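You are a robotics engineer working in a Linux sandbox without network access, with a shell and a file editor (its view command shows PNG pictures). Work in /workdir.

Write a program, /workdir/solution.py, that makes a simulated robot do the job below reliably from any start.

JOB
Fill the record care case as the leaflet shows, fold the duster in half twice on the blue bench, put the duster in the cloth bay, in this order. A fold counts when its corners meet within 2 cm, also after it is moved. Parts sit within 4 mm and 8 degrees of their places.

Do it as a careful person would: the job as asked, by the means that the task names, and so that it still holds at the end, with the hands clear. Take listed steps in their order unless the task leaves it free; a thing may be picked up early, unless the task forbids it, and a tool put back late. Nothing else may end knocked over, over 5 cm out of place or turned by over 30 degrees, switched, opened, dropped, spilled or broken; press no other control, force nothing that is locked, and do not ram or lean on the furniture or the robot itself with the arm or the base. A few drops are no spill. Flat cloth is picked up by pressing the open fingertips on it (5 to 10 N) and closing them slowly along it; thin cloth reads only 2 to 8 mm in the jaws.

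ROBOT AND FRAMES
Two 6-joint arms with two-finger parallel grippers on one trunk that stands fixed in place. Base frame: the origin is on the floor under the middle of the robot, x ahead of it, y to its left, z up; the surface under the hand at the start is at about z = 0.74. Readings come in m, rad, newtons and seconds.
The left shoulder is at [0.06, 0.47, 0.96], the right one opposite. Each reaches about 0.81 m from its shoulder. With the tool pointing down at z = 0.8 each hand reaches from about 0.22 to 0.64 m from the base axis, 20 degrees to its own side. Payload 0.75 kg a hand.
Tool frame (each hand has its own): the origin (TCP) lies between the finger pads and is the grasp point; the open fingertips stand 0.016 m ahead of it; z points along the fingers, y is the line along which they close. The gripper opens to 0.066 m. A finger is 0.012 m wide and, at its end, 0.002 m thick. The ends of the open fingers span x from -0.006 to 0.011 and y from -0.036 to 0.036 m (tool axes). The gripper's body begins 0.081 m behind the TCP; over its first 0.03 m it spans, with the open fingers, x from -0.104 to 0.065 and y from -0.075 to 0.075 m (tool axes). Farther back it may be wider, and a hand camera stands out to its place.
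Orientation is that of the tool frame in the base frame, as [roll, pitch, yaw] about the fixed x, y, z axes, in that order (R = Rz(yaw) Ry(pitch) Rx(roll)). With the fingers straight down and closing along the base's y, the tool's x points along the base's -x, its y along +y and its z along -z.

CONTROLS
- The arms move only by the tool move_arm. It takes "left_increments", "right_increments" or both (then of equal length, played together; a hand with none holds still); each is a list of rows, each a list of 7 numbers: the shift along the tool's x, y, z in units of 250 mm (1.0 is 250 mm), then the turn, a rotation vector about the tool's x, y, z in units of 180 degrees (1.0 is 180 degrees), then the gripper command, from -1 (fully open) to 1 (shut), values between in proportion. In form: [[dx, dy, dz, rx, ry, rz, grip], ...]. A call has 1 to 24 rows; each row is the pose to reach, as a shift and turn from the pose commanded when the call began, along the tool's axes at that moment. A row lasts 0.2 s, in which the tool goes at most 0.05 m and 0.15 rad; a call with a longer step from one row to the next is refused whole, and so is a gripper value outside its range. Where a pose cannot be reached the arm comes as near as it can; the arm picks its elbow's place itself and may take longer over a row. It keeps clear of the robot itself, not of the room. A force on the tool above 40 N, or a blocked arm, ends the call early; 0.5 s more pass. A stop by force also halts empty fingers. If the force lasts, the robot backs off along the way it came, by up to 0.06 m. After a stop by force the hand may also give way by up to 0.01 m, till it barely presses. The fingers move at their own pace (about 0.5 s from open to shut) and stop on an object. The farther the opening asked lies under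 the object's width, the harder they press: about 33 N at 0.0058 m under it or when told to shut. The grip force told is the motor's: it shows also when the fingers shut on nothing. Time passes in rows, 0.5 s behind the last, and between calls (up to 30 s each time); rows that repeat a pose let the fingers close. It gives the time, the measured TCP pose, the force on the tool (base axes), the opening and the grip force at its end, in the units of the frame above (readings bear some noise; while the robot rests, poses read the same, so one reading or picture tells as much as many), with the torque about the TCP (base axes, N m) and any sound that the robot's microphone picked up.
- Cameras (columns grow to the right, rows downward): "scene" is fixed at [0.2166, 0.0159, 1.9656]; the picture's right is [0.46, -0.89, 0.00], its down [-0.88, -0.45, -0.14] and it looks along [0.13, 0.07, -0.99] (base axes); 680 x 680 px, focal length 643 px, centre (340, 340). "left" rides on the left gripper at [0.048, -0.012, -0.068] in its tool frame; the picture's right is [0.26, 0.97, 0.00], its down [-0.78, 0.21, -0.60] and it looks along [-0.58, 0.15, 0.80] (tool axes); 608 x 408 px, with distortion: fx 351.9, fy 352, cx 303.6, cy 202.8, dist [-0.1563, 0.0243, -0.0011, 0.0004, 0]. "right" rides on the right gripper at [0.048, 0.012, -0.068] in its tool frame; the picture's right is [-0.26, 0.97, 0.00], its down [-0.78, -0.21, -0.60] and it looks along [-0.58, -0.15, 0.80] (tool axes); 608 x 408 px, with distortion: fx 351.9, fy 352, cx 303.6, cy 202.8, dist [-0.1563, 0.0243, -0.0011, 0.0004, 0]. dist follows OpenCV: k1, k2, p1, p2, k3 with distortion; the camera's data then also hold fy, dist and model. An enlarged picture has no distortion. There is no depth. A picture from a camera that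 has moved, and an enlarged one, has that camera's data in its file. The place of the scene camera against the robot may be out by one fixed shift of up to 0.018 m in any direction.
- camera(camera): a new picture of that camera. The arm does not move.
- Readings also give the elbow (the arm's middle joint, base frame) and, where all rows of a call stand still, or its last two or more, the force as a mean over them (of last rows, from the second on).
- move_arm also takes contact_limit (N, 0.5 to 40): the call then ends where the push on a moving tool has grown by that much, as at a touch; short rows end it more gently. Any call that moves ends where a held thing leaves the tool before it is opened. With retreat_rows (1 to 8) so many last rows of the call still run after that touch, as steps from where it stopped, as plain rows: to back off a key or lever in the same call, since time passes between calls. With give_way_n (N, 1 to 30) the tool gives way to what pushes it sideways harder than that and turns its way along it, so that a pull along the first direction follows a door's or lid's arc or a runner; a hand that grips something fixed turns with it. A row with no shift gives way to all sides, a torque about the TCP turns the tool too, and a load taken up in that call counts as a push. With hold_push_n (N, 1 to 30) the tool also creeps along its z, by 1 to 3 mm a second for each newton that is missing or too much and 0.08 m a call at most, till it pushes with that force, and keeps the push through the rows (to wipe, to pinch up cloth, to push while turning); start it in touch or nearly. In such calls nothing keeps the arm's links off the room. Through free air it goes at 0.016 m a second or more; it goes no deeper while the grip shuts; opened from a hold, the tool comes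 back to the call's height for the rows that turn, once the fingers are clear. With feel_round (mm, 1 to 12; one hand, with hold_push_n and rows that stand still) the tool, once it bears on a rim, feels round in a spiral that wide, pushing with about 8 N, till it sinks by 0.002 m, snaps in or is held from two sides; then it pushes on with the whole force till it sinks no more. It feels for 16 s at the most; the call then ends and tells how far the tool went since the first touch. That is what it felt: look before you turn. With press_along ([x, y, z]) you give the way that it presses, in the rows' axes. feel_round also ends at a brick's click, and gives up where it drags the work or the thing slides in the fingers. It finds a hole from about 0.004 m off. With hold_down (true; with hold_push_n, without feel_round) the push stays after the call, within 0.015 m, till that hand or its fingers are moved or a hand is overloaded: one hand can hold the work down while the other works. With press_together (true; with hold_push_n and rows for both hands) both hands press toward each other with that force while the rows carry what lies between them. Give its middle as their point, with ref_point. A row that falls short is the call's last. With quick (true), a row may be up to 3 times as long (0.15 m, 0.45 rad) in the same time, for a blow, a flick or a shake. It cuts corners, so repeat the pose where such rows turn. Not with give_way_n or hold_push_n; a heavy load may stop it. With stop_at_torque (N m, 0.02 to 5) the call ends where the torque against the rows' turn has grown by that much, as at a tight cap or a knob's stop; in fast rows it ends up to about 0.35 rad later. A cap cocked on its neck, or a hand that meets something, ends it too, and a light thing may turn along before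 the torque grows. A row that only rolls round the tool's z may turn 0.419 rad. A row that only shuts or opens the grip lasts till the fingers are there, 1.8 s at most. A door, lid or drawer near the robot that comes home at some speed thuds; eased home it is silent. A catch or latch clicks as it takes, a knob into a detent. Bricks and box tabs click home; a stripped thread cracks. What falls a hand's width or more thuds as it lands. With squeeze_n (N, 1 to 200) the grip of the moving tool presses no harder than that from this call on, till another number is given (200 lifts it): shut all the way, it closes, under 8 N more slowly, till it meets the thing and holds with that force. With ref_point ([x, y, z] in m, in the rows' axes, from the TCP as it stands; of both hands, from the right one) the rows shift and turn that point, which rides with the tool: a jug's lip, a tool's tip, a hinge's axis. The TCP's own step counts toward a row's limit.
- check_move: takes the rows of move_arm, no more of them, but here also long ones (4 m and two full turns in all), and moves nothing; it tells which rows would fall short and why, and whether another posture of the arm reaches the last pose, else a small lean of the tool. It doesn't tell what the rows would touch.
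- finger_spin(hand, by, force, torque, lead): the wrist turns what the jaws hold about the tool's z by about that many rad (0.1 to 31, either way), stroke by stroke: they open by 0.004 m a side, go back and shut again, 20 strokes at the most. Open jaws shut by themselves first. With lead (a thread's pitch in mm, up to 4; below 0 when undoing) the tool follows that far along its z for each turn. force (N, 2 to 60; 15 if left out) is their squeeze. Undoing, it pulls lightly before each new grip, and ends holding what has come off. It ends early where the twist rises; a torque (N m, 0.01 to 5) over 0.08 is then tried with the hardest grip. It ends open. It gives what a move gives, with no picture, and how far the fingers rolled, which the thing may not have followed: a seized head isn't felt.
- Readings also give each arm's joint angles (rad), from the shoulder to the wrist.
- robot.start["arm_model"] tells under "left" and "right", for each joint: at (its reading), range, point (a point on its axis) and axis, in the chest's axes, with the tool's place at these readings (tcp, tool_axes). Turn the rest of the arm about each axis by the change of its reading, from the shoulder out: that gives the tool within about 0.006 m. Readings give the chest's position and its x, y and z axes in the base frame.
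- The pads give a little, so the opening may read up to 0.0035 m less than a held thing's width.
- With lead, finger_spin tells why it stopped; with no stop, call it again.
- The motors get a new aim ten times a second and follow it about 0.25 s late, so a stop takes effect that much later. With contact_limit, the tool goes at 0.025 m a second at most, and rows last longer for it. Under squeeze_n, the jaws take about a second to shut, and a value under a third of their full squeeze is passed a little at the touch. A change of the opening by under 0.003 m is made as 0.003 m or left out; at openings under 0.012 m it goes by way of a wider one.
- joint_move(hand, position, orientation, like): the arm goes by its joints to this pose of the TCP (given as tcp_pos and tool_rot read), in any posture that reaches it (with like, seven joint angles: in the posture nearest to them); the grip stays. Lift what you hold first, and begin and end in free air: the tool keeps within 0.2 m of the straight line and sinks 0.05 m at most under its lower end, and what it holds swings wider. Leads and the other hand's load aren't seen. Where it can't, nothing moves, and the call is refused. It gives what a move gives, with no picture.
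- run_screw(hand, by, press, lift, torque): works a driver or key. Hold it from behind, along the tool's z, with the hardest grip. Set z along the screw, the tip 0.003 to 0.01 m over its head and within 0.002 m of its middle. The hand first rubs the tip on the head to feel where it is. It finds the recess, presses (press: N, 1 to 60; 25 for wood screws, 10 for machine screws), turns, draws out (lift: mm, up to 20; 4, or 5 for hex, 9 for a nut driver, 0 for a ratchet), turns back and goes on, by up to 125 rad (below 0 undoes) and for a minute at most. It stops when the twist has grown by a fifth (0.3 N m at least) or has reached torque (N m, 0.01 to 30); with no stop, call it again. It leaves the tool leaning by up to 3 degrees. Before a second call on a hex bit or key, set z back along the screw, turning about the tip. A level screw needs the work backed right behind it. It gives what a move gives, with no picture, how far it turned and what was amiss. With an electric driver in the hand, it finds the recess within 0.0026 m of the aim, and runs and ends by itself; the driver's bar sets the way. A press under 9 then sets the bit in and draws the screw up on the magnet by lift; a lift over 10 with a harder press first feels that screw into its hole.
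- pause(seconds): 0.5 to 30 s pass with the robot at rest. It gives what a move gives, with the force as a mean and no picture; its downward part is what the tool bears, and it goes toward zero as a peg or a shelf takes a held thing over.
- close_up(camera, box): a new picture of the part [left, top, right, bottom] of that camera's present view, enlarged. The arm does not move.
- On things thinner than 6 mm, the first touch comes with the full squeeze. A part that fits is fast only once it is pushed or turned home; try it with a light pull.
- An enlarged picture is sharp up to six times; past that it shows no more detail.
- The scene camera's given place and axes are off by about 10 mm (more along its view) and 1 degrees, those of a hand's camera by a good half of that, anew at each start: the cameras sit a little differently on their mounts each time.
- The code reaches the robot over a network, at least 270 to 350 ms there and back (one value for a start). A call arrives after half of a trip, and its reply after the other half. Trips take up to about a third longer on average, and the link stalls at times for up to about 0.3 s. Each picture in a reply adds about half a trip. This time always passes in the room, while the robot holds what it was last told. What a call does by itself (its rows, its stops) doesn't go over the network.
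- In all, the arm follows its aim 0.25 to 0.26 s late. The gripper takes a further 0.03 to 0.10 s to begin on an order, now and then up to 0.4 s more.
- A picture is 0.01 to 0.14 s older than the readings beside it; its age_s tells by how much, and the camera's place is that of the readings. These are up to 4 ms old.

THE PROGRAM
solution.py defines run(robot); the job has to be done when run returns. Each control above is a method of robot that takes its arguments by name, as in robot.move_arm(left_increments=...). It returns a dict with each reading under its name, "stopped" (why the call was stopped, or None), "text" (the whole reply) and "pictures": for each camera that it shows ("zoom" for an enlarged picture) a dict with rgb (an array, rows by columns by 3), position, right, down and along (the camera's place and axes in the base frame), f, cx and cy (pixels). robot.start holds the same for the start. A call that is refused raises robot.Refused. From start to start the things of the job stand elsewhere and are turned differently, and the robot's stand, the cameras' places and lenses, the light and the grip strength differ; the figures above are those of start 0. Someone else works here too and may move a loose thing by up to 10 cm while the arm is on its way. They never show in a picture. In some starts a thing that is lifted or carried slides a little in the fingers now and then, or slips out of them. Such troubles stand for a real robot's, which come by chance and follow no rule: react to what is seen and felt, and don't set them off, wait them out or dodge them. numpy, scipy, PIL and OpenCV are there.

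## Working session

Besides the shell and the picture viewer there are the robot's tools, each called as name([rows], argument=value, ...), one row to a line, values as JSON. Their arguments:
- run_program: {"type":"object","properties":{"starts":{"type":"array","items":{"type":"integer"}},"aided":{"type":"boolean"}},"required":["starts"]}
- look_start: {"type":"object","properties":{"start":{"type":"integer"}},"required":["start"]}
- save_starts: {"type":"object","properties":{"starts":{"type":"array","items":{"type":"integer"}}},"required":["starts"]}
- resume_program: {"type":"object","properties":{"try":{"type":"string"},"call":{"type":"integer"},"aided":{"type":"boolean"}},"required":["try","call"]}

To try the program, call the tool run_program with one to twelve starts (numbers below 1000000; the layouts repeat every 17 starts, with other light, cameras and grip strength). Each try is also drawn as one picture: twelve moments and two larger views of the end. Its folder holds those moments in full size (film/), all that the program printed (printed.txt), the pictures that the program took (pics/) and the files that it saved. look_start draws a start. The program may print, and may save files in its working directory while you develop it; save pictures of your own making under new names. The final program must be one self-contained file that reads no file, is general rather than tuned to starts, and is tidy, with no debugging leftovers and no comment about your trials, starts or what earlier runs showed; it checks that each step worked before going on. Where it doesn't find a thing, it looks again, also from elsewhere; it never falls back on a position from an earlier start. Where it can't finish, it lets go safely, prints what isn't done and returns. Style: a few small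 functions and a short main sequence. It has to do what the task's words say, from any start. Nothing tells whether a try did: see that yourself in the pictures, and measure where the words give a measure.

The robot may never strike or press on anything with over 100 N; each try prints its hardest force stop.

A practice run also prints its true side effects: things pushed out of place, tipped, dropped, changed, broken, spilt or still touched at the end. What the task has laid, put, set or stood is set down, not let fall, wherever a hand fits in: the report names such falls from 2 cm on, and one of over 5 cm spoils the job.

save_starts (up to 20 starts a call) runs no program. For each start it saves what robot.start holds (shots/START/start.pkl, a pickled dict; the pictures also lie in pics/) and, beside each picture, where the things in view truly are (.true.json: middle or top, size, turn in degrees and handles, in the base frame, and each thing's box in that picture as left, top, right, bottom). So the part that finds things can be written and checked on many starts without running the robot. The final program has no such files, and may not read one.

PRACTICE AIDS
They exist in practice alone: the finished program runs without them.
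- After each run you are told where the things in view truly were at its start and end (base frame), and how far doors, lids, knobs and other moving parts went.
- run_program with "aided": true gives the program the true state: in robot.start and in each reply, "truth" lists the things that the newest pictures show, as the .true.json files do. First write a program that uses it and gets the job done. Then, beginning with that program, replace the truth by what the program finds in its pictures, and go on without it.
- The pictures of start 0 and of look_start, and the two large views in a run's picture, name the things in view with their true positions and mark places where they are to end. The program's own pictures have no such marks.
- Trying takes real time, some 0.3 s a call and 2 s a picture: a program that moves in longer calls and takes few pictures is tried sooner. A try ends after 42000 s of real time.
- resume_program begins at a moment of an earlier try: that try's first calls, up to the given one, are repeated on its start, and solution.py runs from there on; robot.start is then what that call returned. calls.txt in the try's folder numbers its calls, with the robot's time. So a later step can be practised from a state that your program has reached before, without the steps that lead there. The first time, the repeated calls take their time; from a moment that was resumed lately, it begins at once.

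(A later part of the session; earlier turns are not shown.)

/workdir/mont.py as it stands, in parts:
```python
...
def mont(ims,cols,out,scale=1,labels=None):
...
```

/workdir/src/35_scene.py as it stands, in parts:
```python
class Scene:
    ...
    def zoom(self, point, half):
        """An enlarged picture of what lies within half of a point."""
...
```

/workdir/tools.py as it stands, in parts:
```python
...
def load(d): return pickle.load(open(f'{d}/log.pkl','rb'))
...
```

```bash
cd /workdir && cat src/10_geometry.py src/20_vision.py
```

```text
"""Fill the record care case, fold the duster twice and lay it in the cloth bay.

All poses are 4x4 matrices in one room frame: that of the scene camera, levelled on the case.
The case also serves as the target on which both arms are calibrated.
"""
from itertools import product

import cv2
import numpy as np
from scipy.optimize import least_squares
from scipy.spatial.transform import Rotation

BENCH = 0.74


class Unfinished(Exception):
    """A step of the job could not be done."""


# ---------------------------------------------------------------- geometry

def pose(shift=(0, 0, 0), turn=(0, 0, 0)):
    T = np.eye(4)
    T[:3, :3] = cv2.Rodrigues(np.array(turn, float))[0]
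    T[:3, 3] = shift
    return T


def flat(x, y, z, yaw=0.0):
    return pose((x, y, z), (0, 0, yaw))


def inv(T):
    U = np.eye(4)
    U[:3, :3] = T[:3, :3].T
    U[:3, 3] = -U[:3, :3] @ T[:3, 3]
    return U


def apply(T, points):
    return np.asarray(points) @ T[:3, :3].T + T[:3, 3]


def twist(T):
    """Shift and rotation vector of a pose."""
    return np.r_[T[:3, 3], Rotation.from_matrix(T[:3, :3]).as_rotvec()]


def heading(T):
    return np.arctan2(T[1, 0], T[0, 0])


def raised(T, height):
    return pose((0, 0, height)) @ T


def blend(A, B, share):
    step = share * twist(inv(A) @ B)
    return A @ pose(step[:3], step[3:])


def tool(point, yaw, tilt=0.0):
    """Tool pose with the fingers down, leaning by tilt toward the heading yaw; they close across it."""
    return pose(point, (0, 0, yaw)) @ pose(turn=(0, np.pi - tilt, 0))


def unit(v):
    return v / (np.linalg.norm(v, axis=-1, keepdims=True) + 1e-12)


def lift(points, z):
    return np.c_[points, np.broadcast_to(z, len(points))]


def grid(*axes):
    return np.stack(np.meshgrid(*axes, indexing="ij"), -1).reshape(-1, len(axes))


def outside(core, radius, points):
    """Signed distance in the plane from a rectangle of half size core, grown by radius."""
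    d = np.abs(points[..., :2]) - core
    return np.linalg.norm(np.maximum(d, 0), axis=-1) + np.minimum(d.max(-1), 0) - radius


def outline(core, radius, spacing):
    """Points round that grown rectangle, and their outward normals."""
    points, normals = [], []
    if radius > 0:
        count = 4 * int(np.ceil(radius * np.pi / 2 / spacing))
        angle = (np.arange(count) + 0.5) * 2 * np.pi / count
        normals.append(np.c_[np.cos(angle), np.sin(angle)])
        points.append(np.sign(normals[0]) * core + radius * normals[0])
    for axis, sign in product((0, 1), (-1, 1)):
        count = int(2 * core[1 - axis] / spacing)
        along = ((np.arange(count) + 0.5) / max(count, 1) * 2 - 1) * core[1 - axis]
        normals.append(np.tile(sign * np.eye(2)[axis], (count, 1)))
        points.append(normals[-1] * (core[axis] + radius) + np.outer(along, np.eye(2)[1 - axis]))
    return np.vstack(points), np.vstack(normals)


# ---------------------------------------------------------------- pictures

class View:
    """A picture with its lens and its camera's pose: as told, and as corrected (T)."""

    def __init__(self, picture):
        self.rgb = picture["rgb"]
        self.smooth = cv2.GaussianBlur(self.rgb.astype(np.float32), (0, 0), 0.8)
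        self.focal = np.array([picture["f"], picture.get("fy", picture["f"])])
        self.centre = np.array([picture["cx"], picture["cy"]]) - 0.5
        self.dist = np.array(picture.get("dist", np.zeros(5)), float)
        axes = np.column_stack([picture[k] for k in ("right", "down", "along")])
        self.told = self.T = pose(picture["position"], Rotation.from_matrix(axes).as_rotvec())
        self.hidden = np.zeros(self.rgb.shape[:2], np.uint8)

    def project(self, points):
        d = (points - self.T[:3, 3]) @ self.T[:3, :3]
        depth = np.maximum(d[..., 2], 1e-3)
        x, y = d[..., 0] / depth, d[..., 1] / depth
        k1, k2, p1, p2, k3 = self.dist
        r2 = np.minimum(x * x + y * y, 2.0)
        gain = 1 + r2 * (k1 + r2 * (k2 + r2 * k3))
        bent = [x * gain + 2 * p1 * x * y + p2 * (r2 + 2 * x * x), y * gain + 2 * p2 * x * y + p1 * (r2 + 2 * y * y)]
        return np.stack(bent, -1) * self.focal + self.centre

    def shows(self, pixels, margin=3):
        height, width = self.hidden.shape
        u, v = np.moveaxis(np.clip(pixels, 0, (width - 1, height - 1)).astype(int), -1, 0)
        return (u >= margin) & (u < width - margin) & (v >= margin) & (v < height - margin) & (self.hidden[v, u] == 0)

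    def colours(self, pixels):
        """Colours at a table of pixels (rows x columns x 2)."""
        return cv2.remap(self.smooth, pixels.astype(np.float32), None, cv2.INTER_LINEAR, borderMode=cv2.BORDER_REPLICATE)

    def top_view(self, xs, ys, z):
        """The picture as a map of the plane at height z, and where it is known."""
        pixels = self.project(lift(grid(xs, ys), z)).reshape(len(xs), len(ys), 2)
        return self.colours(pixels), self.shows(pixels)


def edge_pixels(view, edges, T):
    """Those edge points of a model at T that the view can see, with their pixels and normals there."""
    points, tangents = edges(apply(inv(T), view.T[:3, 3]))
    pixels = view.project(apply(T, points))
    along = unit(view.project(apply(T, points + 1e-4 * tangents)) - pixels)
    seen = view.shows(pixels)
    return points[seen], pixels[seen], along[seen] @ [[0, -1], [1, 0]]


def find_edges(view, pixels, normals, span, signed):
    """Offset and strength of the sharpest step in colour (signed: rise in red) along each normal."""
    steps = np.arange(-span - 1, span + 1.01, 0.5)
    line = pixels[:, None] + steps[:, None] * normals[:, None]
    side = (normals @ [[0, 1], [-1, 0]])[:, None]
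    profile = sum(view.colours(line + k * side) for k in (-1, 0, 1)) / 3
    rise = profile[:, 2:] - profile[:, :-2]
    rise = rise[..., 0] if signed else np.linalg.norm(rise, axis=-1) / 1.5
    peak = (rise[:, 1:-1] >= rise[:, :-2]) & (rise[:, 1:-1] >= rise[:, 2:])
    merit = peak * np.sqrt(np.maximum(rise[:, 1:-1], 0)) * np.exp(-0.7 * (steps[2:-2] / span) ** 2)
    best = merit.argmax(1)
    a, b, c = (rise[np.arange(len(best)), best + k] for k in range(3))
    offset = steps[best + 2] + 0.25 * np.clip((a - c) / np.minimum(a - 2 * b + c, -1e-6), -1, 1)
    return offset, np.where(merit.max(1) > 0, b, 0)


def align(view, edges, T, sigma, spans, signed=False):
    """Move a model from T, about as far as sigma allows, till its edges lie on those of the picture.

    Gives the pose, the share of its edges that were found there, and the pose's information matrix.
    """
    start, prior, share, information = T, np.diag(1 / np.square(sigma)), 0.0, np.zeros((6, 6))
    for span in spans:
        points, pixels, normals = edge_pixels(view, edges, T)
        if len(points) < 25:
            return T, 0.0, information
        offset, strength = find_edges(view, pixels, normals, span, signed)
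        moved = [view.project(apply(T @ pose(d[:3], d[3:]), points)) for d in 1e-6 * np.eye(6)]
        J = ((np.array(moved) - pixels) * normals).sum(-1).T / 1e-6
        drift, step = twist(inv(start) @ T), np.zeros(6)
        for scale in span / np.array([1.5, 2.5, 4, 4]):
            weight = np.clip((strength - 1.5) / 6, 0, 1) / (1 + ((offset - J @ step) / scale) ** 2) / scale ** 2
            information = J.T @ (weight[:, None] * J) / 4
            step = np.linalg.solve(information + prior, J.T @ (weight * offset) / 4 - prior @ drift)
        T = T @ pose(step[:3], step[3:])
        share = np.mean((np.abs(offset - J @ step) < span / 2) & (strength > 3))
    return T, share, information


# ---------------------------------------------------------------- the case

FLOOR, FOAM, RIM = 0.006, 0.018, 0.030
CASE = np.array([0.1025, 0.185])
TRAY = (0.0, -0.098), (0.0965, 0.081), 0.0
BAY = (0.0, 0.084), (0.0965, 0.095), 0.0
POCKETS = {  # middle, half size and radius, in the order of the leaflet
    "bubble level": ((0.0, -0.158), (0, 0), 0.015),
    "single adapter": ((0.0, -0.109), (0, 0), 0.020),
    "record weight": ((0.0, -0.049), (0, 0), 0.026),
    "spare stylus pod": ((-0.066, -0.154), (0.016, 0.016), 0.0),
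    "record brush": ((-0.066, -0.070), (0.017, 0.047), 0.0),
    "stylus fluid bottle": ((0.066, -0.102), (0, 0), 0.013),
    "stylus brush": ((0.066, -0.154), (0, 0), 0.010),
    "wash bottle": ((0.066, -0.046), (0, 0), 0.018),
}


def within(shape, points):
    middle, core, radius = shape
    return -outside(core, radius, points[..., :2] - middle)


def case_edges(eye):
    """The edges of the case that can be seen from eye, each directed with its lighter side to the left."""
    found = []

    def depth(shape, points, z):
        return within(shape, eye + (points - eye) * (z - eye[2]) / (points[:, 2:] - eye[2]))

    def add(points, lighter, seen):
        found.append((points[seen], lift(lighter[seen] @ [[0, -1], [1, 0]], 0)))

    for pocket in POCKETS.values():
        points, out = outline(pocket[1], pocket[2], 0.003)
        top, bottom = lift(points + pocket[0], FOAM), lift(points + pocket[0], FLOOR)
        add(top, -out, (depth(pocket, top, FLOOR) > 0.001) & (depth(TRAY, top, RIM) > 0.001))
        add(top, out, (depth(pocket, top, FLOOR) < -0.003) & (depth(TRAY, top, RIM) > 0.001))
        add(bottom, -out, (depth(pocket, bottom, FOAM) > 0.001) & (depth(TRAY, bottom, RIM) > 0.001))
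    points, out = outline(CASE, 0, 0.006)
    add(lift(points, RIM), -out, ((eye[:2] - points) * out).sum(1) < -0.005)
    points, out = outline(TRAY[1], 0, 0.006)
    facing = ((eye[:2] - points - TRAY[0]) * out).sum(1)
    add(lift(points + TRAY[0], RIM), out, facing > 0.005)
    add(lift(points + TRAY[0], FOAM), out, facing < -0.005)
    return tuple(np.vstack(part) for part in zip(*found))


def match_case(view, around, span, yaws):
    """Where a map of the case's light wood best matches the view, within span of a point."""
    cell, half = 0.004, 0.22
    ticks = np.arange(-span - half, span + half, cell)
    colours, known = view.top_view(around[0] + ticks, around[1] + ticks, BENCH + FOAM)
    wood = np.clip((colours[..., 0] - 0.75 * colours[..., 2]) / np.median(view.smooth[..., 1]), 0.25, 0.6)
    wood = np.where(known, wood - 0.4, 0).astype(np.float32)
    inner, best = np.arange(-half, half, cell), (-np.inf,)
    for yaw in yaws:
        points = apply(flat(0, 0, 0, -yaw), lift(grid(inner, inner), 0))
        light = (within(TRAY, points) < 0) | np.any([within(p, points) > 0.001 for p in POCKETS.values()], axis=0)
        edge = outside(CASE, 0, points)
        model = np.where(edge < 0, np.where(within(BAY, points) > 0.01, 0.3, 2.0 * light - 1), -1.0 * (edge < 0.012))
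        scores = cv2.matchTemplate(wood, model.reshape(len(inner), -1).astype(np.float32), cv2.TM_CCORR)
        _, score, _, (column, row) = cv2.minMaxLoc(scores)
        if score > best[0]:
            best = score, flat(around[0] + ticks[row] + half, around[1] + ticks[column] + half, BENCH, yaw)
    return best[1]


def fit_case(view, guess, sigma=(0.02, 0.02, 0.02, 0.05, 0.05, 0.1), spans=(12, 9, 6, 4, 2.5, 1.5, 1.5)):
    return align(view, case_edges, guess, sigma, spans, signed=True)
```

```bash
cd /workdir && cat src/30_arm.py src/35_scene.py dev.py tools.py e5.py mont.py
```

```text
# ---------------------------------------------------------------- the arms

UPPER, FORE, HAND, CRANK = np.hypot(0.05955, 0.3), 0.3, 0.1997, np.arctan2(0.05955, 0.3)
OPEN = 0.066
SAFE = BENCH + 0.16
MOUNTS = {"left": pose((0.0476, -0.0125, -0.0677), (-0.5435, -0.4178, 1.2642)),
          "right": pose((0.0475, 0.0125, -0.0668), (-0.4484, -0.5820, 1.7592))}
ERROR_SIGMA = np.repeat([0.015, 0.05, 0.02, 0.02, 0.004, 0.007], 3)


def forward(q):
    """Tool pose from the shoulder for six joint angles."""
    upper = pose(turn=(0, 0, q[0])) @ pose(turn=(0, q[1] + CRANK, 0)) @ pose((0, 0, UPPER), (0, q[2] - CRANK, 0))
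    return upper @ pose((0, 0, FORE), (0, 0, q[3])) @ pose(turn=(0, q[4], 0)) @ pose((0, 0, HAND), (0, 0, q[5]))


def backward(T):
    """Joint angles for a tool pose from the shoulder; the elbow is straight where it is out of reach."""
    wrist = T[:3, 3] - HAND * T[:3, 2]
    bend = np.arccos(np.clip((wrist @ wrist - UPPER ** 2 - FORE ** 2) / (2 * UPPER * FORE), -1, 1))
    waist = np.arctan2(wrist[1], wrist[0])
    lean = np.arctan2(np.hypot(*wrist[:2]), wrist[2]) - np.arctan2(FORE * np.sin(bend), UPPER + FORE * np.cos(bend))
    M = (pose(turn=(0, 0, waist)) @ pose(turn=(0, lean + bend, 0))).T @ T
    return np.array([waist, lean - CRANK, bend + CRANK, np.arctan2(M[1, 2], M[0, 2]),
                     np.arccos(np.clip(M[2, 2], -1, 1)), np.arctan2(M[2, 1], -M[2, 0])])


def friction_lead(q, direction):
    """How far the joints' aim has to lie from q to hold them there (direction 0) or to move them on (+-1)."""
    reach = np.hypot(*forward(q)[:2, 3])
    sag = np.array([0, 2 + 47 * reach, 5, 0, 0, 0])
    band = np.array([3, 11 + 21 * reach, 7.5, 1.5, 4.5, 2.5])
    return (band * direction - sag) / 1000


def finger_corners(opening, side):
    """Corners of the wedge that holds one finger, in the tool frame."""
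    tip = grid((-0.006, 0.011), (0, 0.003), (0.016,))
    root = grid((-0.028, 0.032), (0, 0.028), (-0.045, -0.066))
    return (np.vstack([tip, root]) + (0, opening / 2, 0)) * (1, side, 1)


class Arm:
    """One arm, moved and read in the room frame."""

    def __init__(self, robot, side):
        self.robot, self.side = robot, side
        self.shoulder = pose(np.add(robot.start["arm_model"][side]["point"][1], robot.start["chest position"]))
        self.errors = np.zeros(18)  # joint offsets, then shift and turn of the arm's foot and of its camera
        self.trim = np.zeros(6)
        self.grip = OPEN
        self.read(robot.start)
        self.aim = self.told

    def read(self, reply):
        turn = Rotation.from_euler("xyz", reply[self.side + "_tool_rot"]).as_rotvec()
        self.told = pose(reply[self.side + "_tcp_pos"], turn)
        self.opening = reply[self.side + "_opening"]
        self.force = np.array(reply[self.side + "_force"])

    @property
    def q(self):
        return backward(inv(self.shoulder) @ self.told)

    @property
    def T(self):
        return self.place(self.q)

    def place(self, q):
        return self.shoulder @ pose(self.errors[6:9], self.errors[9:12]) @ forward(q + self.errors[:6])

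    def joints(self, T):
        return backward(inv(self.shoulder @ pose(self.errors[6:9], self.errors[9:12])) @ T) - self.errors[:6]

    def reaches(self, T):
        q = self.joints(T)
        return abs(q[0]) < 1.5 and q[1] > -0.6 and 0.55 < q[2] < 2.65 and abs(q[3]) < 1.7 and 0.3 < q[4] < 2.1 and abs(q[5]) < 2.9

    def eye(self, told):
        """True pose of the hand camera from the pose told with a picture."""
        mount = MOUNTS[self.side]
        q = backward(inv(self.shoulder) @ told @ inv(mount))
        return self.place(q) @ pose(self.errors[12:15], self.errors[15:]) @ mount

    def look(self):
        view = View(self.robot.camera(camera=self.side)["pictures"][self.side])
        self.told = view.told @ inv(MOUNTS[self.side])
        view.T = self.eye(view.told)
        for side in (-1, 1):
            corners = finger_corners(self.opening, side)
            share = np.linspace(0, 1, 8)[:, None, None, None]
            points = (corners[:4, None] * (1 - share) + corners[None, 4:8] * share).reshape(-1, 3)
            pixels = view.project(apply(self.T, points)).astype(np.int32)
            cv2.fillConvexPoly(view.hidden, cv2.convexHull(pixels), 1)
        return view

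    def jump(self, T):
        """Go through free air by the robot's own planning, which also sets the aim anew."""
        self.aim = self.shoulder @ forward(self.joints(T))
        angles = Rotation.from_matrix(self.aim[:3, :3]).as_euler("xyz")
        self.read(self.robot.joint_move(hand=self.side, position=self.aim[:3, 3].tolist(), orientation=angles.tolist()))

    def send(self, aims, grips, **options):
        """Play joint aims as rows, with more rows between those that lie too far apart."""
        rows, last = [], self.aim
        for q, grip in zip(aims, grips):
            aim = self.shoulder @ forward(q + self.trim)
            step = twist(inv(last) @ aim)
            count = int(max(np.linalg.norm(step[:3]) / 0.047, np.linalg.norm(step[3:]) / 0.14)) + 1
            rows += [(blend(last, aim, (k + 1) / count), 1 - 2 * grip / OPEN) for k in range(count)]
            last = aim
        self.grip = grips[-1]
        for first in range(0, len(rows), 24):
            batch = rows[first:first + 24]
            steps = [[*(twist(inv(self.aim) @ aim) / np.repeat([0.25, np.pi], 3)).tolist(), float(grip)] for aim, grip in batch]
            reply = self.robot.move_arm(**{self.side + "_increments": steps}, **options)
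            self.read(reply)
            self.aim = batch[-1][0]
            if reply["stopped"] or "out of reach" in reply["text"]:
                self.aim = self.told
                return False
        return True

    def follow(self, path, rest=True):
        """Run through joint angles, leading each joint against its friction; at rest the lead is taken off."""
        aims = [q + friction_lead(q, np.clip((q - before) / 0.0012, -1, 1)) for before, q in zip([self.q] + path, path)]
        if rest:
            aims += [aims[-1]] * 2 + [path[-1] + friction_lead(path[-1], 0)]
        return self.send(aims, [self.grip] * len(aims))

    def move(self, *goals, step=0.03, rest=True):
        """Go straight from pose to pose."""
        path, last = [], self.T
        for goal in goals:
            gap = twist(inv(last) @ goal)
            count = int(max(np.linalg.norm(gap[:3]) / step, np.linalg.norm(gap[3:]) / 0.11)) + 1
            path += [self.joints(blend(last, goal, (k + 1) / count)) for k in range(count)]
            last = goal
        return self.follow(path, rest)

    def swing(self, goal):
        """Go to a pose high above the bench by turning all joints evenly."""
        start, end = self.q, self.joints(goal)
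        count = int(np.abs((end - start) / (0.07, 0.1, 0.13, 0.12, 0.12, 0.12)).max()) + 1
        return self.follow([start + (end - start) * (k + 1) / count for k in range(count)])

    def set_jaws(self, opening, rows=1, **options):
        q = self.q
        return self.send([q + friction_lead(q, 0)] * rows, np.linspace(self.grip, opening, rows + 1)[1:], **options)

    def parking(self):
        out = np.sign(self.shoulder[1, 3])
        return tool(self.shoulder[:3, 3] + (0.2, 0.24 * out, 0.04), 0.6 * out)


def viewpoints(arm, case, count):
    """Poses from which the hand camera sees the case, as unlike in their joint angles as can be."""
    middle, options = apply(case, (0, -0.07, FOAM)), []
    for yaw, tilt, distance in product(np.radians(np.arange(-120, 121, 20)), (-0.45, -0.2, 0.05, 0.3), np.arange(0.22, 0.6, 0.06)):
        T = tool((0, 0, 0), yaw, tilt)
        sight = T[:3, :3] @ unit(np.array([-0.42, MOUNTS[arm.side][1, 2], 0.9]))
        T[:3, 3] = middle - distance * sight - apply(T, MOUNTS[arm.side][:3, 3])
        if arm.reaches(T) and 0.27 < T[0, 3] < middle[0] + 0.1 and SAFE < T[2, 3] < SAFE + 0.15:
            options.append((distance, tilt, T))
    if len(options) < count:
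        raise Unfinished("the %s hand has no view of the case" % arm.side)
    options.sort(key=lambda option: option[0] + 0.3 * abs(option[1] + 0.2))
    poses = [T for distance, _, T in options if distance < options[0][0] + 0.16]
    angles, chosen = np.array([arm.joints(T) for T in poses]) * (2, 3, 2, 1.5, 1.5, 0.6), [0]
    while len(chosen) < count:
        chosen.append(np.linalg.norm(angles[:, None] - angles[chosen], axis=-1).min(1).argmax())
    order = [chosen.pop(0)]
    while chosen:
        order.append(chosen.pop(np.linalg.norm(angles[chosen] - angles[order[-1]], axis=1).argmin()))
    return [poses[k] for k in order]


def solve_errors(arm, case, sightings):
    """Set the arm's errors to those that best explain how its camera saw the case."""
    def misfit(errors):
        arm.errors = errors
        gaps = [root @ twist(inv(arm.eye(told) @ seen) @ case) for told, seen, root in sightings]
        return np.r_[np.ravel(gaps), errors / ERROR_SIGMA]

    arm.errors = least_squares(misfit, arm.errors, loss="soft_l1", f_scale=3, x_scale=ERROR_SIGMA, max_nfev=12).x


def sight_case(view, guess):
    """The case as the camera sees it, with the weight of that sighting; None if it is not found."""
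    seen, share, information = fit_case(view, guess)
    if share < 0.7:
        return None
    spread = np.linalg.inv(information + np.eye(6)) + np.diag(np.repeat([1.5e-4, 4e-4], 3) ** 2)
    return view.told, inv(view.T) @ seen, np.linalg.cholesky(np.linalg.inv(spread)).T


def calibrate(arm, case, count=8):
    """Find the arm's errors from pictures of the case."""
    views, sightings = [], []
    for T in viewpoints(arm, case, count):
        arm.swing(T)
        views.append(arm.look())
        guess = case if len(sightings) > 2 else match_case(views[-1], case[:2, 3], 0.09, heading(case) + np.arange(-0.2, 0.21, 0.05))
        sightings += filter(None, [sight_case(views[-1], guess)])
        if sightings:
            solve_errors(arm, case, sightings)
    for view in views:
        view.T = arm.eye(view.told)
    sightings = list(filter(None, [sight_case(view, case) for view in views]))
    if len(sightings) < 5:
        raise Unfinished("the %s hand's camera did not find the case" % arm.side)
    solve_errors(arm, case, sightings)


class Scene:
    """The fixed camera, levelled on the case."""

    def __init__(self, robot):
        self.robot = robot
        self.whole = View(robot.camera(camera="scene")["pictures"]["scene"])
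        guess = match_case(self.whole, (0.45, -0.1), 0.45, np.radians(np.arange(-180, 180, 4)))
        view = self.zoom(guess[:3, 3], 0.23)
        seen, share, _ = fit_case(view, guess, sigma=(0.02, 0.02, 0.02, 0.02, 0.02, 0.1))
        if share < 0.6:
            raise Unfinished("the case was not found")
        self.case = flat(seen[0, 3], seen[1, 3], BENCH, heading(seen))
        self.whole.T = self.case @ inv(seen) @ view.T

    def zoom(self, point, half):
        """An enlarged picture of what lies within half of a point."""
        size = np.array(self.whole.rgb.shape[1::-1])
        reach = min(half * self.whole.focal[0] / np.linalg.norm(point - self.whole.T[:3, 3]), size.min() / 2)
        middle = np.clip(self.whole.project(np.asarray(point)), reach, size - reach)
        box = np.r_[middle - reach, middle + reach].round().astype(int).tolist()
        view = View(self.robot.close_up(camera="scene", box=box)["pictures"]["zoom"])
        view.T = self.whole.T
        return view


# ======== development harness (not part of the final program)
import pickle, time, traceback, sys
LOG=[]; NOTE=open('notes.txt','w')
np.set_printoptions(precision=4,suppress=True,linewidth=200)
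CLOCK=[0.0,0]
def note(*a): print('[%d %.0f]'%(CLOCK[1],CLOCK[0]),*a,file=NOTE,flush=True)
class Spy:
    def __init__(s,robot): s._r=robot; s.start=robot.start; s.Refused=robot.Refused; s.truth=robot.start.get('truth')
    def __getattr__(s,name):
        f=getattr(s._r,name)
        def call(**kw):
            r=f(**kw); CLOCK[1]+=1; CLOCK[0]=r.get('clock',CLOCK[0]); s.last=r
            if r.get('truth'): s.truth=r['truth']
            LOG.append(dict(n=CLOCK[1],call=name,kw=kw,r={k:v for k,v in r.items() if k!='pictures'}))
            extra=[l for l in r['text'].split('\n') if not l.startswith(('clock','left_','right_','chest','taken')) and 'joints allow' not in l and 'times; it' not in l]
            if r['stopped'] or extra: note('REPLY',name,r['stopped'],extra)
            return r
        return call
VIEWS=[]
_vi=View.__init__
def _vinit(s,pic): _vi(s,pic); s.n=CLOCK[1]; VIEWS.append(s); s.meta={k:v for k,v in pic.items() if k!='rgb'}
View.__init__=_vinit
KEEP={}
def thing(robot,name): return [t for t in robot.truth if t['name']==name][0]
def harness(main):
    def run(robot):
        t0=time.process_time(); spy=Spy(robot)
        try: main(spy)
        except Exception: note(traceback.format_exc()); print(traceback.format_exc()[-600:])
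        finally:
            note('cpu',time.process_time()-t0)
            pickle.dump(dict(log=LOG,keep=KEEP,start={k:v for k,v in robot.start.items() if k!='pictures'},views=[dict(n=v.n,T=v.T,meta=v.meta,hidden=np.packbits(v.hidden)) for v in VIEWS]),open('log.pkl','wb'))
    return run
import pickle,glob,json,cv2,numpy as np,os
from mont import mont
from core import *
np.set_printoptions(precision=4,suppress=True,linewidth=200)
def rd(pat): return sorted(glob.glob(f'/workdir/runs/{pat}*'))
def load(d): return pickle.load(open(f'{d}/log.pkl','rb'))
def views(d):
    out={}
    for v in load(d)['views']:
        f=glob.glob(f"{d}/pics/{v['n']+1:03d}_*.png") or glob.glob(f"{d}/pics/{v['n']:03d}_*.png")
        out[v['n']]=v
    return out
def view(d,n,D=None):
    D=D or load(d); v=[v for v in D['views'] if v['n']==n][0]
    fs=[f for f in sorted(glob.glob(f'{d}/pics/*.json')) if not f.endswith('true.json') and not os.path.basename(f).startswith('000')]
    fs.sort(key=lambda f:int(os.path.basename(f).split('_')[0]))
    for f in fs:
        m=json.load(open(f))
        if np.allclose(m['position'],v['meta']['position']) and m['cx']==v['meta']['cx'] and m['cy']==v['meta']['cy'] and m['age_s']==v['meta']['age_s']: break
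    else: raise KeyError(n)
    V=View(dict(v['meta'],rgb=cv2.imread(f[:-5]+'.png')[...,::-1].copy())); V.T=v['T']; V.n=n
    V.hidden=np.unpackbits(v['hidden'])[:V.hidden.size].reshape(V.hidden.shape); return V
def dots(im,px,col=(0,255,0),r=10):
    for p in px: cv2.circle(im,tuple(np.clip(np.round(p*16),-1e5,1e5).astype(int).tolist()),r,col,-1,cv2.LINE_AA,4)
    return im
def overlay(v,edges,T,im=None,col=(0,255,0)):
    im=np.ascontiguousarray(v.rgb.copy()) if im is None else im
    cs,_=cv2.findContours(v.hidden,0,1); cv2.drawContours(im,cs,-1,(255,0,0),1)
    return dots(im,edge_pixels(v,edges,T)[1],col)
def main(robot):
    L,R=Arm(robot,'left'),Arm(robot,'right')
    for a in (L,R): a.jump(a.parking())
    S=Scene(robot); note(S.case[:3,3],heading(S.case)); KEEP['case']=S.case
    for a in (R,L):
        robot.pause(seconds=4); a.read(robot.pause(seconds=0.5)); t=a.told; v=a.look(); note('mount',twist(inv(t)@v.told))
        calibrate(a,S.case); note(a.side,np.degrees(a.errors[:6]),a.errors[6:9]*1000,np.degrees(a.errors[9:12]),a.errors[12:15]*1000,np.degrees(a.errors[15:])); KEEP[a.side]=a.errors
        if a is R:
            for y,yaw in ((-0.12,0),(0.05,0.3)):
                T=tool(apply(S.case,(0.0,y,0.075)),yaw,0.5); a.swing(raised(T,0.1)); a.move(T); note('err',twist(inv(T)@a.T)*1000); v=a.look(); note('err',twist(inv(T)@a.T)*1000)
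                for box in ([90,130,300,330],[200,130,410,330],[310,130,520,330]):
                    z=View(robot.close_up(camera='right',box=box)['pictures']['zoom']); z.T=a.eye(z.told)
                a.move(raised(T,0.1))
        a.swing(a.parking())
    for y in (-0.17,0,0.17): S.zoom(apply(S.case,(0.21,y,0.02)),0.13)
run=harness(main)
import pickle,sys,numpy as np,cv2
def load(d): return pickle.load(open(f'{d}/log.pkl','rb'))
def mont(ims,cols,out,scale=1,labels=None):
    h=max(i.shape[0] for i in ims); w=max(i.shape[1] for i in ims)
    rows=-(-len(ims)//cols); M=np.zeros((rows*h,cols*w,3),np.uint8)
    for k,i in enumerate(ims):
        i=np.ascontiguousarray(i.copy())
        if i.ndim==2: i=np.dstack([i]*3)
        cv2.putText(i,str(labels[k] if labels else k),(5,22),0,0.7,(255,0,255),2)
        M[k//cols*h:k//cols*h+i.shape[0],k%cols*w:k%cols*w+i.shape[1]]=i
    if scale!=1: M=cv2.resize(M,None,fx=scale,fy=scale,interpolation=cv2.INTER_AREA if scale<1 else cv2.INTER_CUBIC)
    cv2.imwrite(out,M[...,::-1])
```

View /workdir/start0/pics/000_scene.png

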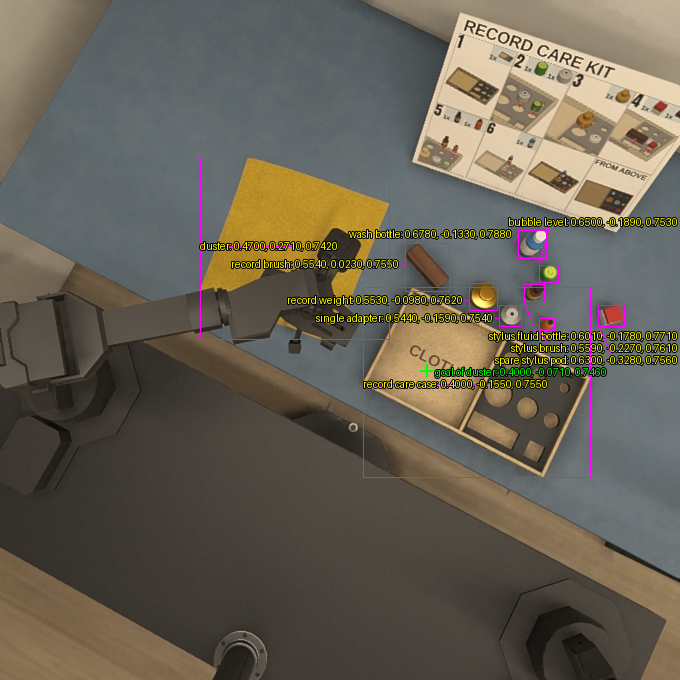

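```bash
cd /workdir && ls runs/009_start8 runs/009_start8/pics && cat runs/009_start8/notes.txt | cut -c1-220 && python3 -c "
import json
for t in json.load(open('shots/0/pics/000_scene.true.json')): print(t)
" | cut -c1-400; ls shots/0 shots/0/pics
```

```text
runs/009_start8:
calls.txt
film
film.png
log.pkl
notes.txt
pics
printed.txt
solution.py

runs/009_start8/pics:
000_left.json
000_left.png
000_right.json
000_right.png
000_scene.json
000_scene.png
003_scene.json
003_scene.png
004_zoom.json
004_zoom.png
008_right.json
008_right.png
012_right.json
012_right.png
015_right.json
015_right.png
018_right.json
018_right.png
021_right.json
021_right.png
023_right.json
023_right.png
026_right.json
026_right.png
028_right.json
028_right.png
033_right.json
033_right.png
038_right.json
038_right.png
039_zoom.json
039_zoom.png
041_zoom.json
041_zoom.png
042_zoom.json
042_zoom.png
047_right.json
047_right.png
048_zoom.json
048_zoom.png
049_zoom.json
049_zoom.png
050_zoom.json
050_zoom.png
059_left.json
059_left.png
[4 4] [ 0.4145 -0.1537  0.74  ] 0.00539853609518776
[7 13] mount [ 0.0479  0.0124 -0.0666 -0.4498 -0.5823  1.7577]
[25 56] right [ 0.2558 -0.1249 -0.3307 -1.7041 -1.1644  0.2144] [10.1562  1.4623  1.3422] [-0.2925  0.2015  0.4564] [ 5.7633 -1.6104 -5.4429] [0.0749 0.2412 0.0043]
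[28 68] err [-0.8338  0.9284 -1.1337 -5.4166 -1.8289  5.2036]
[29 68] err [-0.7695  1.1418 -1.3946 -6.4418 -6.2398  4.4329]
[35 76] err [ 1.1257 -1.1416 -1.0698  1.0922  3.7342  3.7514]
[36 76] err [ 1.8425 -1.0104 -1.0557  0.3575  4.1322  3.1943]
[45 95] mount [ 0.0481 -0.0135 -0.0673 -0.5437 -0.4179  1.2643]
[45 95] Traceback (most recent call last):
  File "solution.py", line 527, in run
    try: main(spy)
         ~~~~^^^^^
  File "solution.py", line 539, in main
    calibrate(a,S.case); note(a.side,np.degrees(a.errors[:6]),a.errors[6:9]*1000,np.degrees(a.errors[9:12]),a.errors[12:15]*1000,np.degrees(a.errors[15:])); KEEP[a.side]=a.errors
    ~~~~~~~~~^^^^^^^^^^
  File "solution.py", line 460, in calibrate
    for T in viewpoints(arm, case, count):
             ~~~~~~~~~~^^^^^^^^^^^^^^^^^^
  File "solution.py", line 426, in viewpoints
    raise Unfinished("the %s hand has no view of the case" % arm.side)
<run_path>.Unfinished: the left hand has no view of the case

[45 95] cpu 3.6057393170000003
time_s
things
shots/0:
pics
start.pkl

shots/0/pics:
000_left.json
000_left.png
000_left.true.json
000_right.json
000_right.png
000_right.true.json
000_scene.json
000_scene.png
000_scene.true.json
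```

```bash
cd /workdir && python3 -c "
import cv2,glob
from mont import mont
fs=[f'runs/009_start8/pics/{n}.png' for n in ('039_zoom','041_zoom','042_zoom','048_zoom','049_zoom','050_zoom')]
ims=[cv2.imread(f)[...,::-1] for f in fs]; print([i.shape for i in ims])
mont(ims,3,'v/a.png')
fs=sorted(glob.glob('runs/009_start7/pics/*zoom.png'))[1:]
ims=[cv2.imread(f)[...,::-1] for f in fs]; print(fs)
mont(ims,3,'v/b.png')
"; python3 -c "
import json
for t in json.load(open('/workdir/shots/0/pics/000_scene.true.json'))['things']: print(t)
" | cut -c1-330
```

```text
[(410, 608, 3), (410, 608, 3), (410, 608, 3), (410, 608, 3), (410, 608, 3), (410, 608, 3)]
['runs/009_start7/pics/039_zoom.png', 'runs/009_start7/pics/040_zoom.png', 'runs/009_start7/pics/041_zoom.png', 'runs/009_start7/pics/048_zoom.png', 'runs/009_start7/pics/049_zoom.png', 'runs/009_start7/pics/050_zoom.png']
{'name': 'wash bottle', 'centre': [0.678, -0.133, 0.788], 'size': [0.034, 0.034, 0.096], 'yaw': -106.0, 'tilt': 0, 'foot_top_z': [0.74, 0.836], 'box': [518, 230, 546, 258]}
{'name': 'stylus fluid bottle', 'centre': [0.601, -0.178, 0.771], 'size': [0.024, 0.024, 0.062], 'yaw': -86.0, 'tilt': 0, 'foot_top_z': [0.74, 0.802], 'box': [524, 284, 544, 301]}
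{'name': 'stylus brush', 'centre': [0.559, -0.227, 0.761], 'size': [0.018, 0.018, 0.043], 'yaw': -109.0, 'tilt': 0, 'foot_top_z': [0.74, 0.783], 'box': [539, 318, 554, 330]}
{'name': 'record weight', 'centre': [0.553, -0.098, 0.762], 'size': [0.05, 0.05, 0.044], 'yaw': -86.0, 'tilt': 0, 'foot_top_z': [0.74, 0.784], 'box': [469, 283, 497, 310]}
{'name': 'single adapter', 'centre': [0.544, -0.159, 0.754], 'size': [0.038, 0.038, 0.028], 'yaw': -90.0, 'tilt': 0, 'foot_top_z': [0.74, 0.768], 'box': [499, 305, 521, 326]}
{'name': 'bubble level', 'centre': [0.65, -0.189, 0.753], 'size': [0.028, 0.028, 0.026], 'yaw': -57.0, 'tilt': 0, 'foot_top_z': [0.74, 0.766], 'box': [539, 265, 558, 282]}
{'name': 'record brush', 'centre': [0.554, 0.023, 0.755], 'size': [0.092, 0.032, 0.03], 'yaw': -112.0, 'tilt': 0, 'foot_top_z': [0.74, 0.77], 'box': [405, 243, 449, 291]}
{'name': 'spare stylus pod', 'centre': [0.63, -0.328, 0.756], 'size': [0.03, 0.03, 0.032], 'yaw': -48.0, 'tilt': 0, 'foot_top_z': [0.74, 0.772], 'box': [598, 305, 624, 326]}
{'name': 'duster', 'centre': [0.47, 0.271, 0.742], 'corners': [[0.301, 0.39, 0.741], [0.341, 0.115, 0.741], [0.637, 0.146, 0.741], [0.594, 0.438, 0.741]], 'top_z': 0.759, 'own_corners': [[0.301, 0.39, 0.741], [0.341, 0.115, 0.741], [0.637, 0.146, 0.741], [0.594, 0.438, 0.741]], 'lies_open': 0.98, 'box': [200, 157, 389, 339]}
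{'name': 'blue bench', 'top': [0.625, 0.1, 0.74], 'size': [1.46, 0.71], 'yaw': -90.0}
{'name': 'cloth bay', 'top': [0.4, -0.071, 0.746], 'size': [0.188, 0.191], 'yaw': -90.0}
{'name': 'record care case', 'centre': [0.4, -0.155, 0.755], 'size': [0.37, 0.205, 0.03], 'yaw': -90.0, 'tilt': 0, 'foot_top_z': [0.74, 0.77], 'box': [363, 287, 590, 477]}
```

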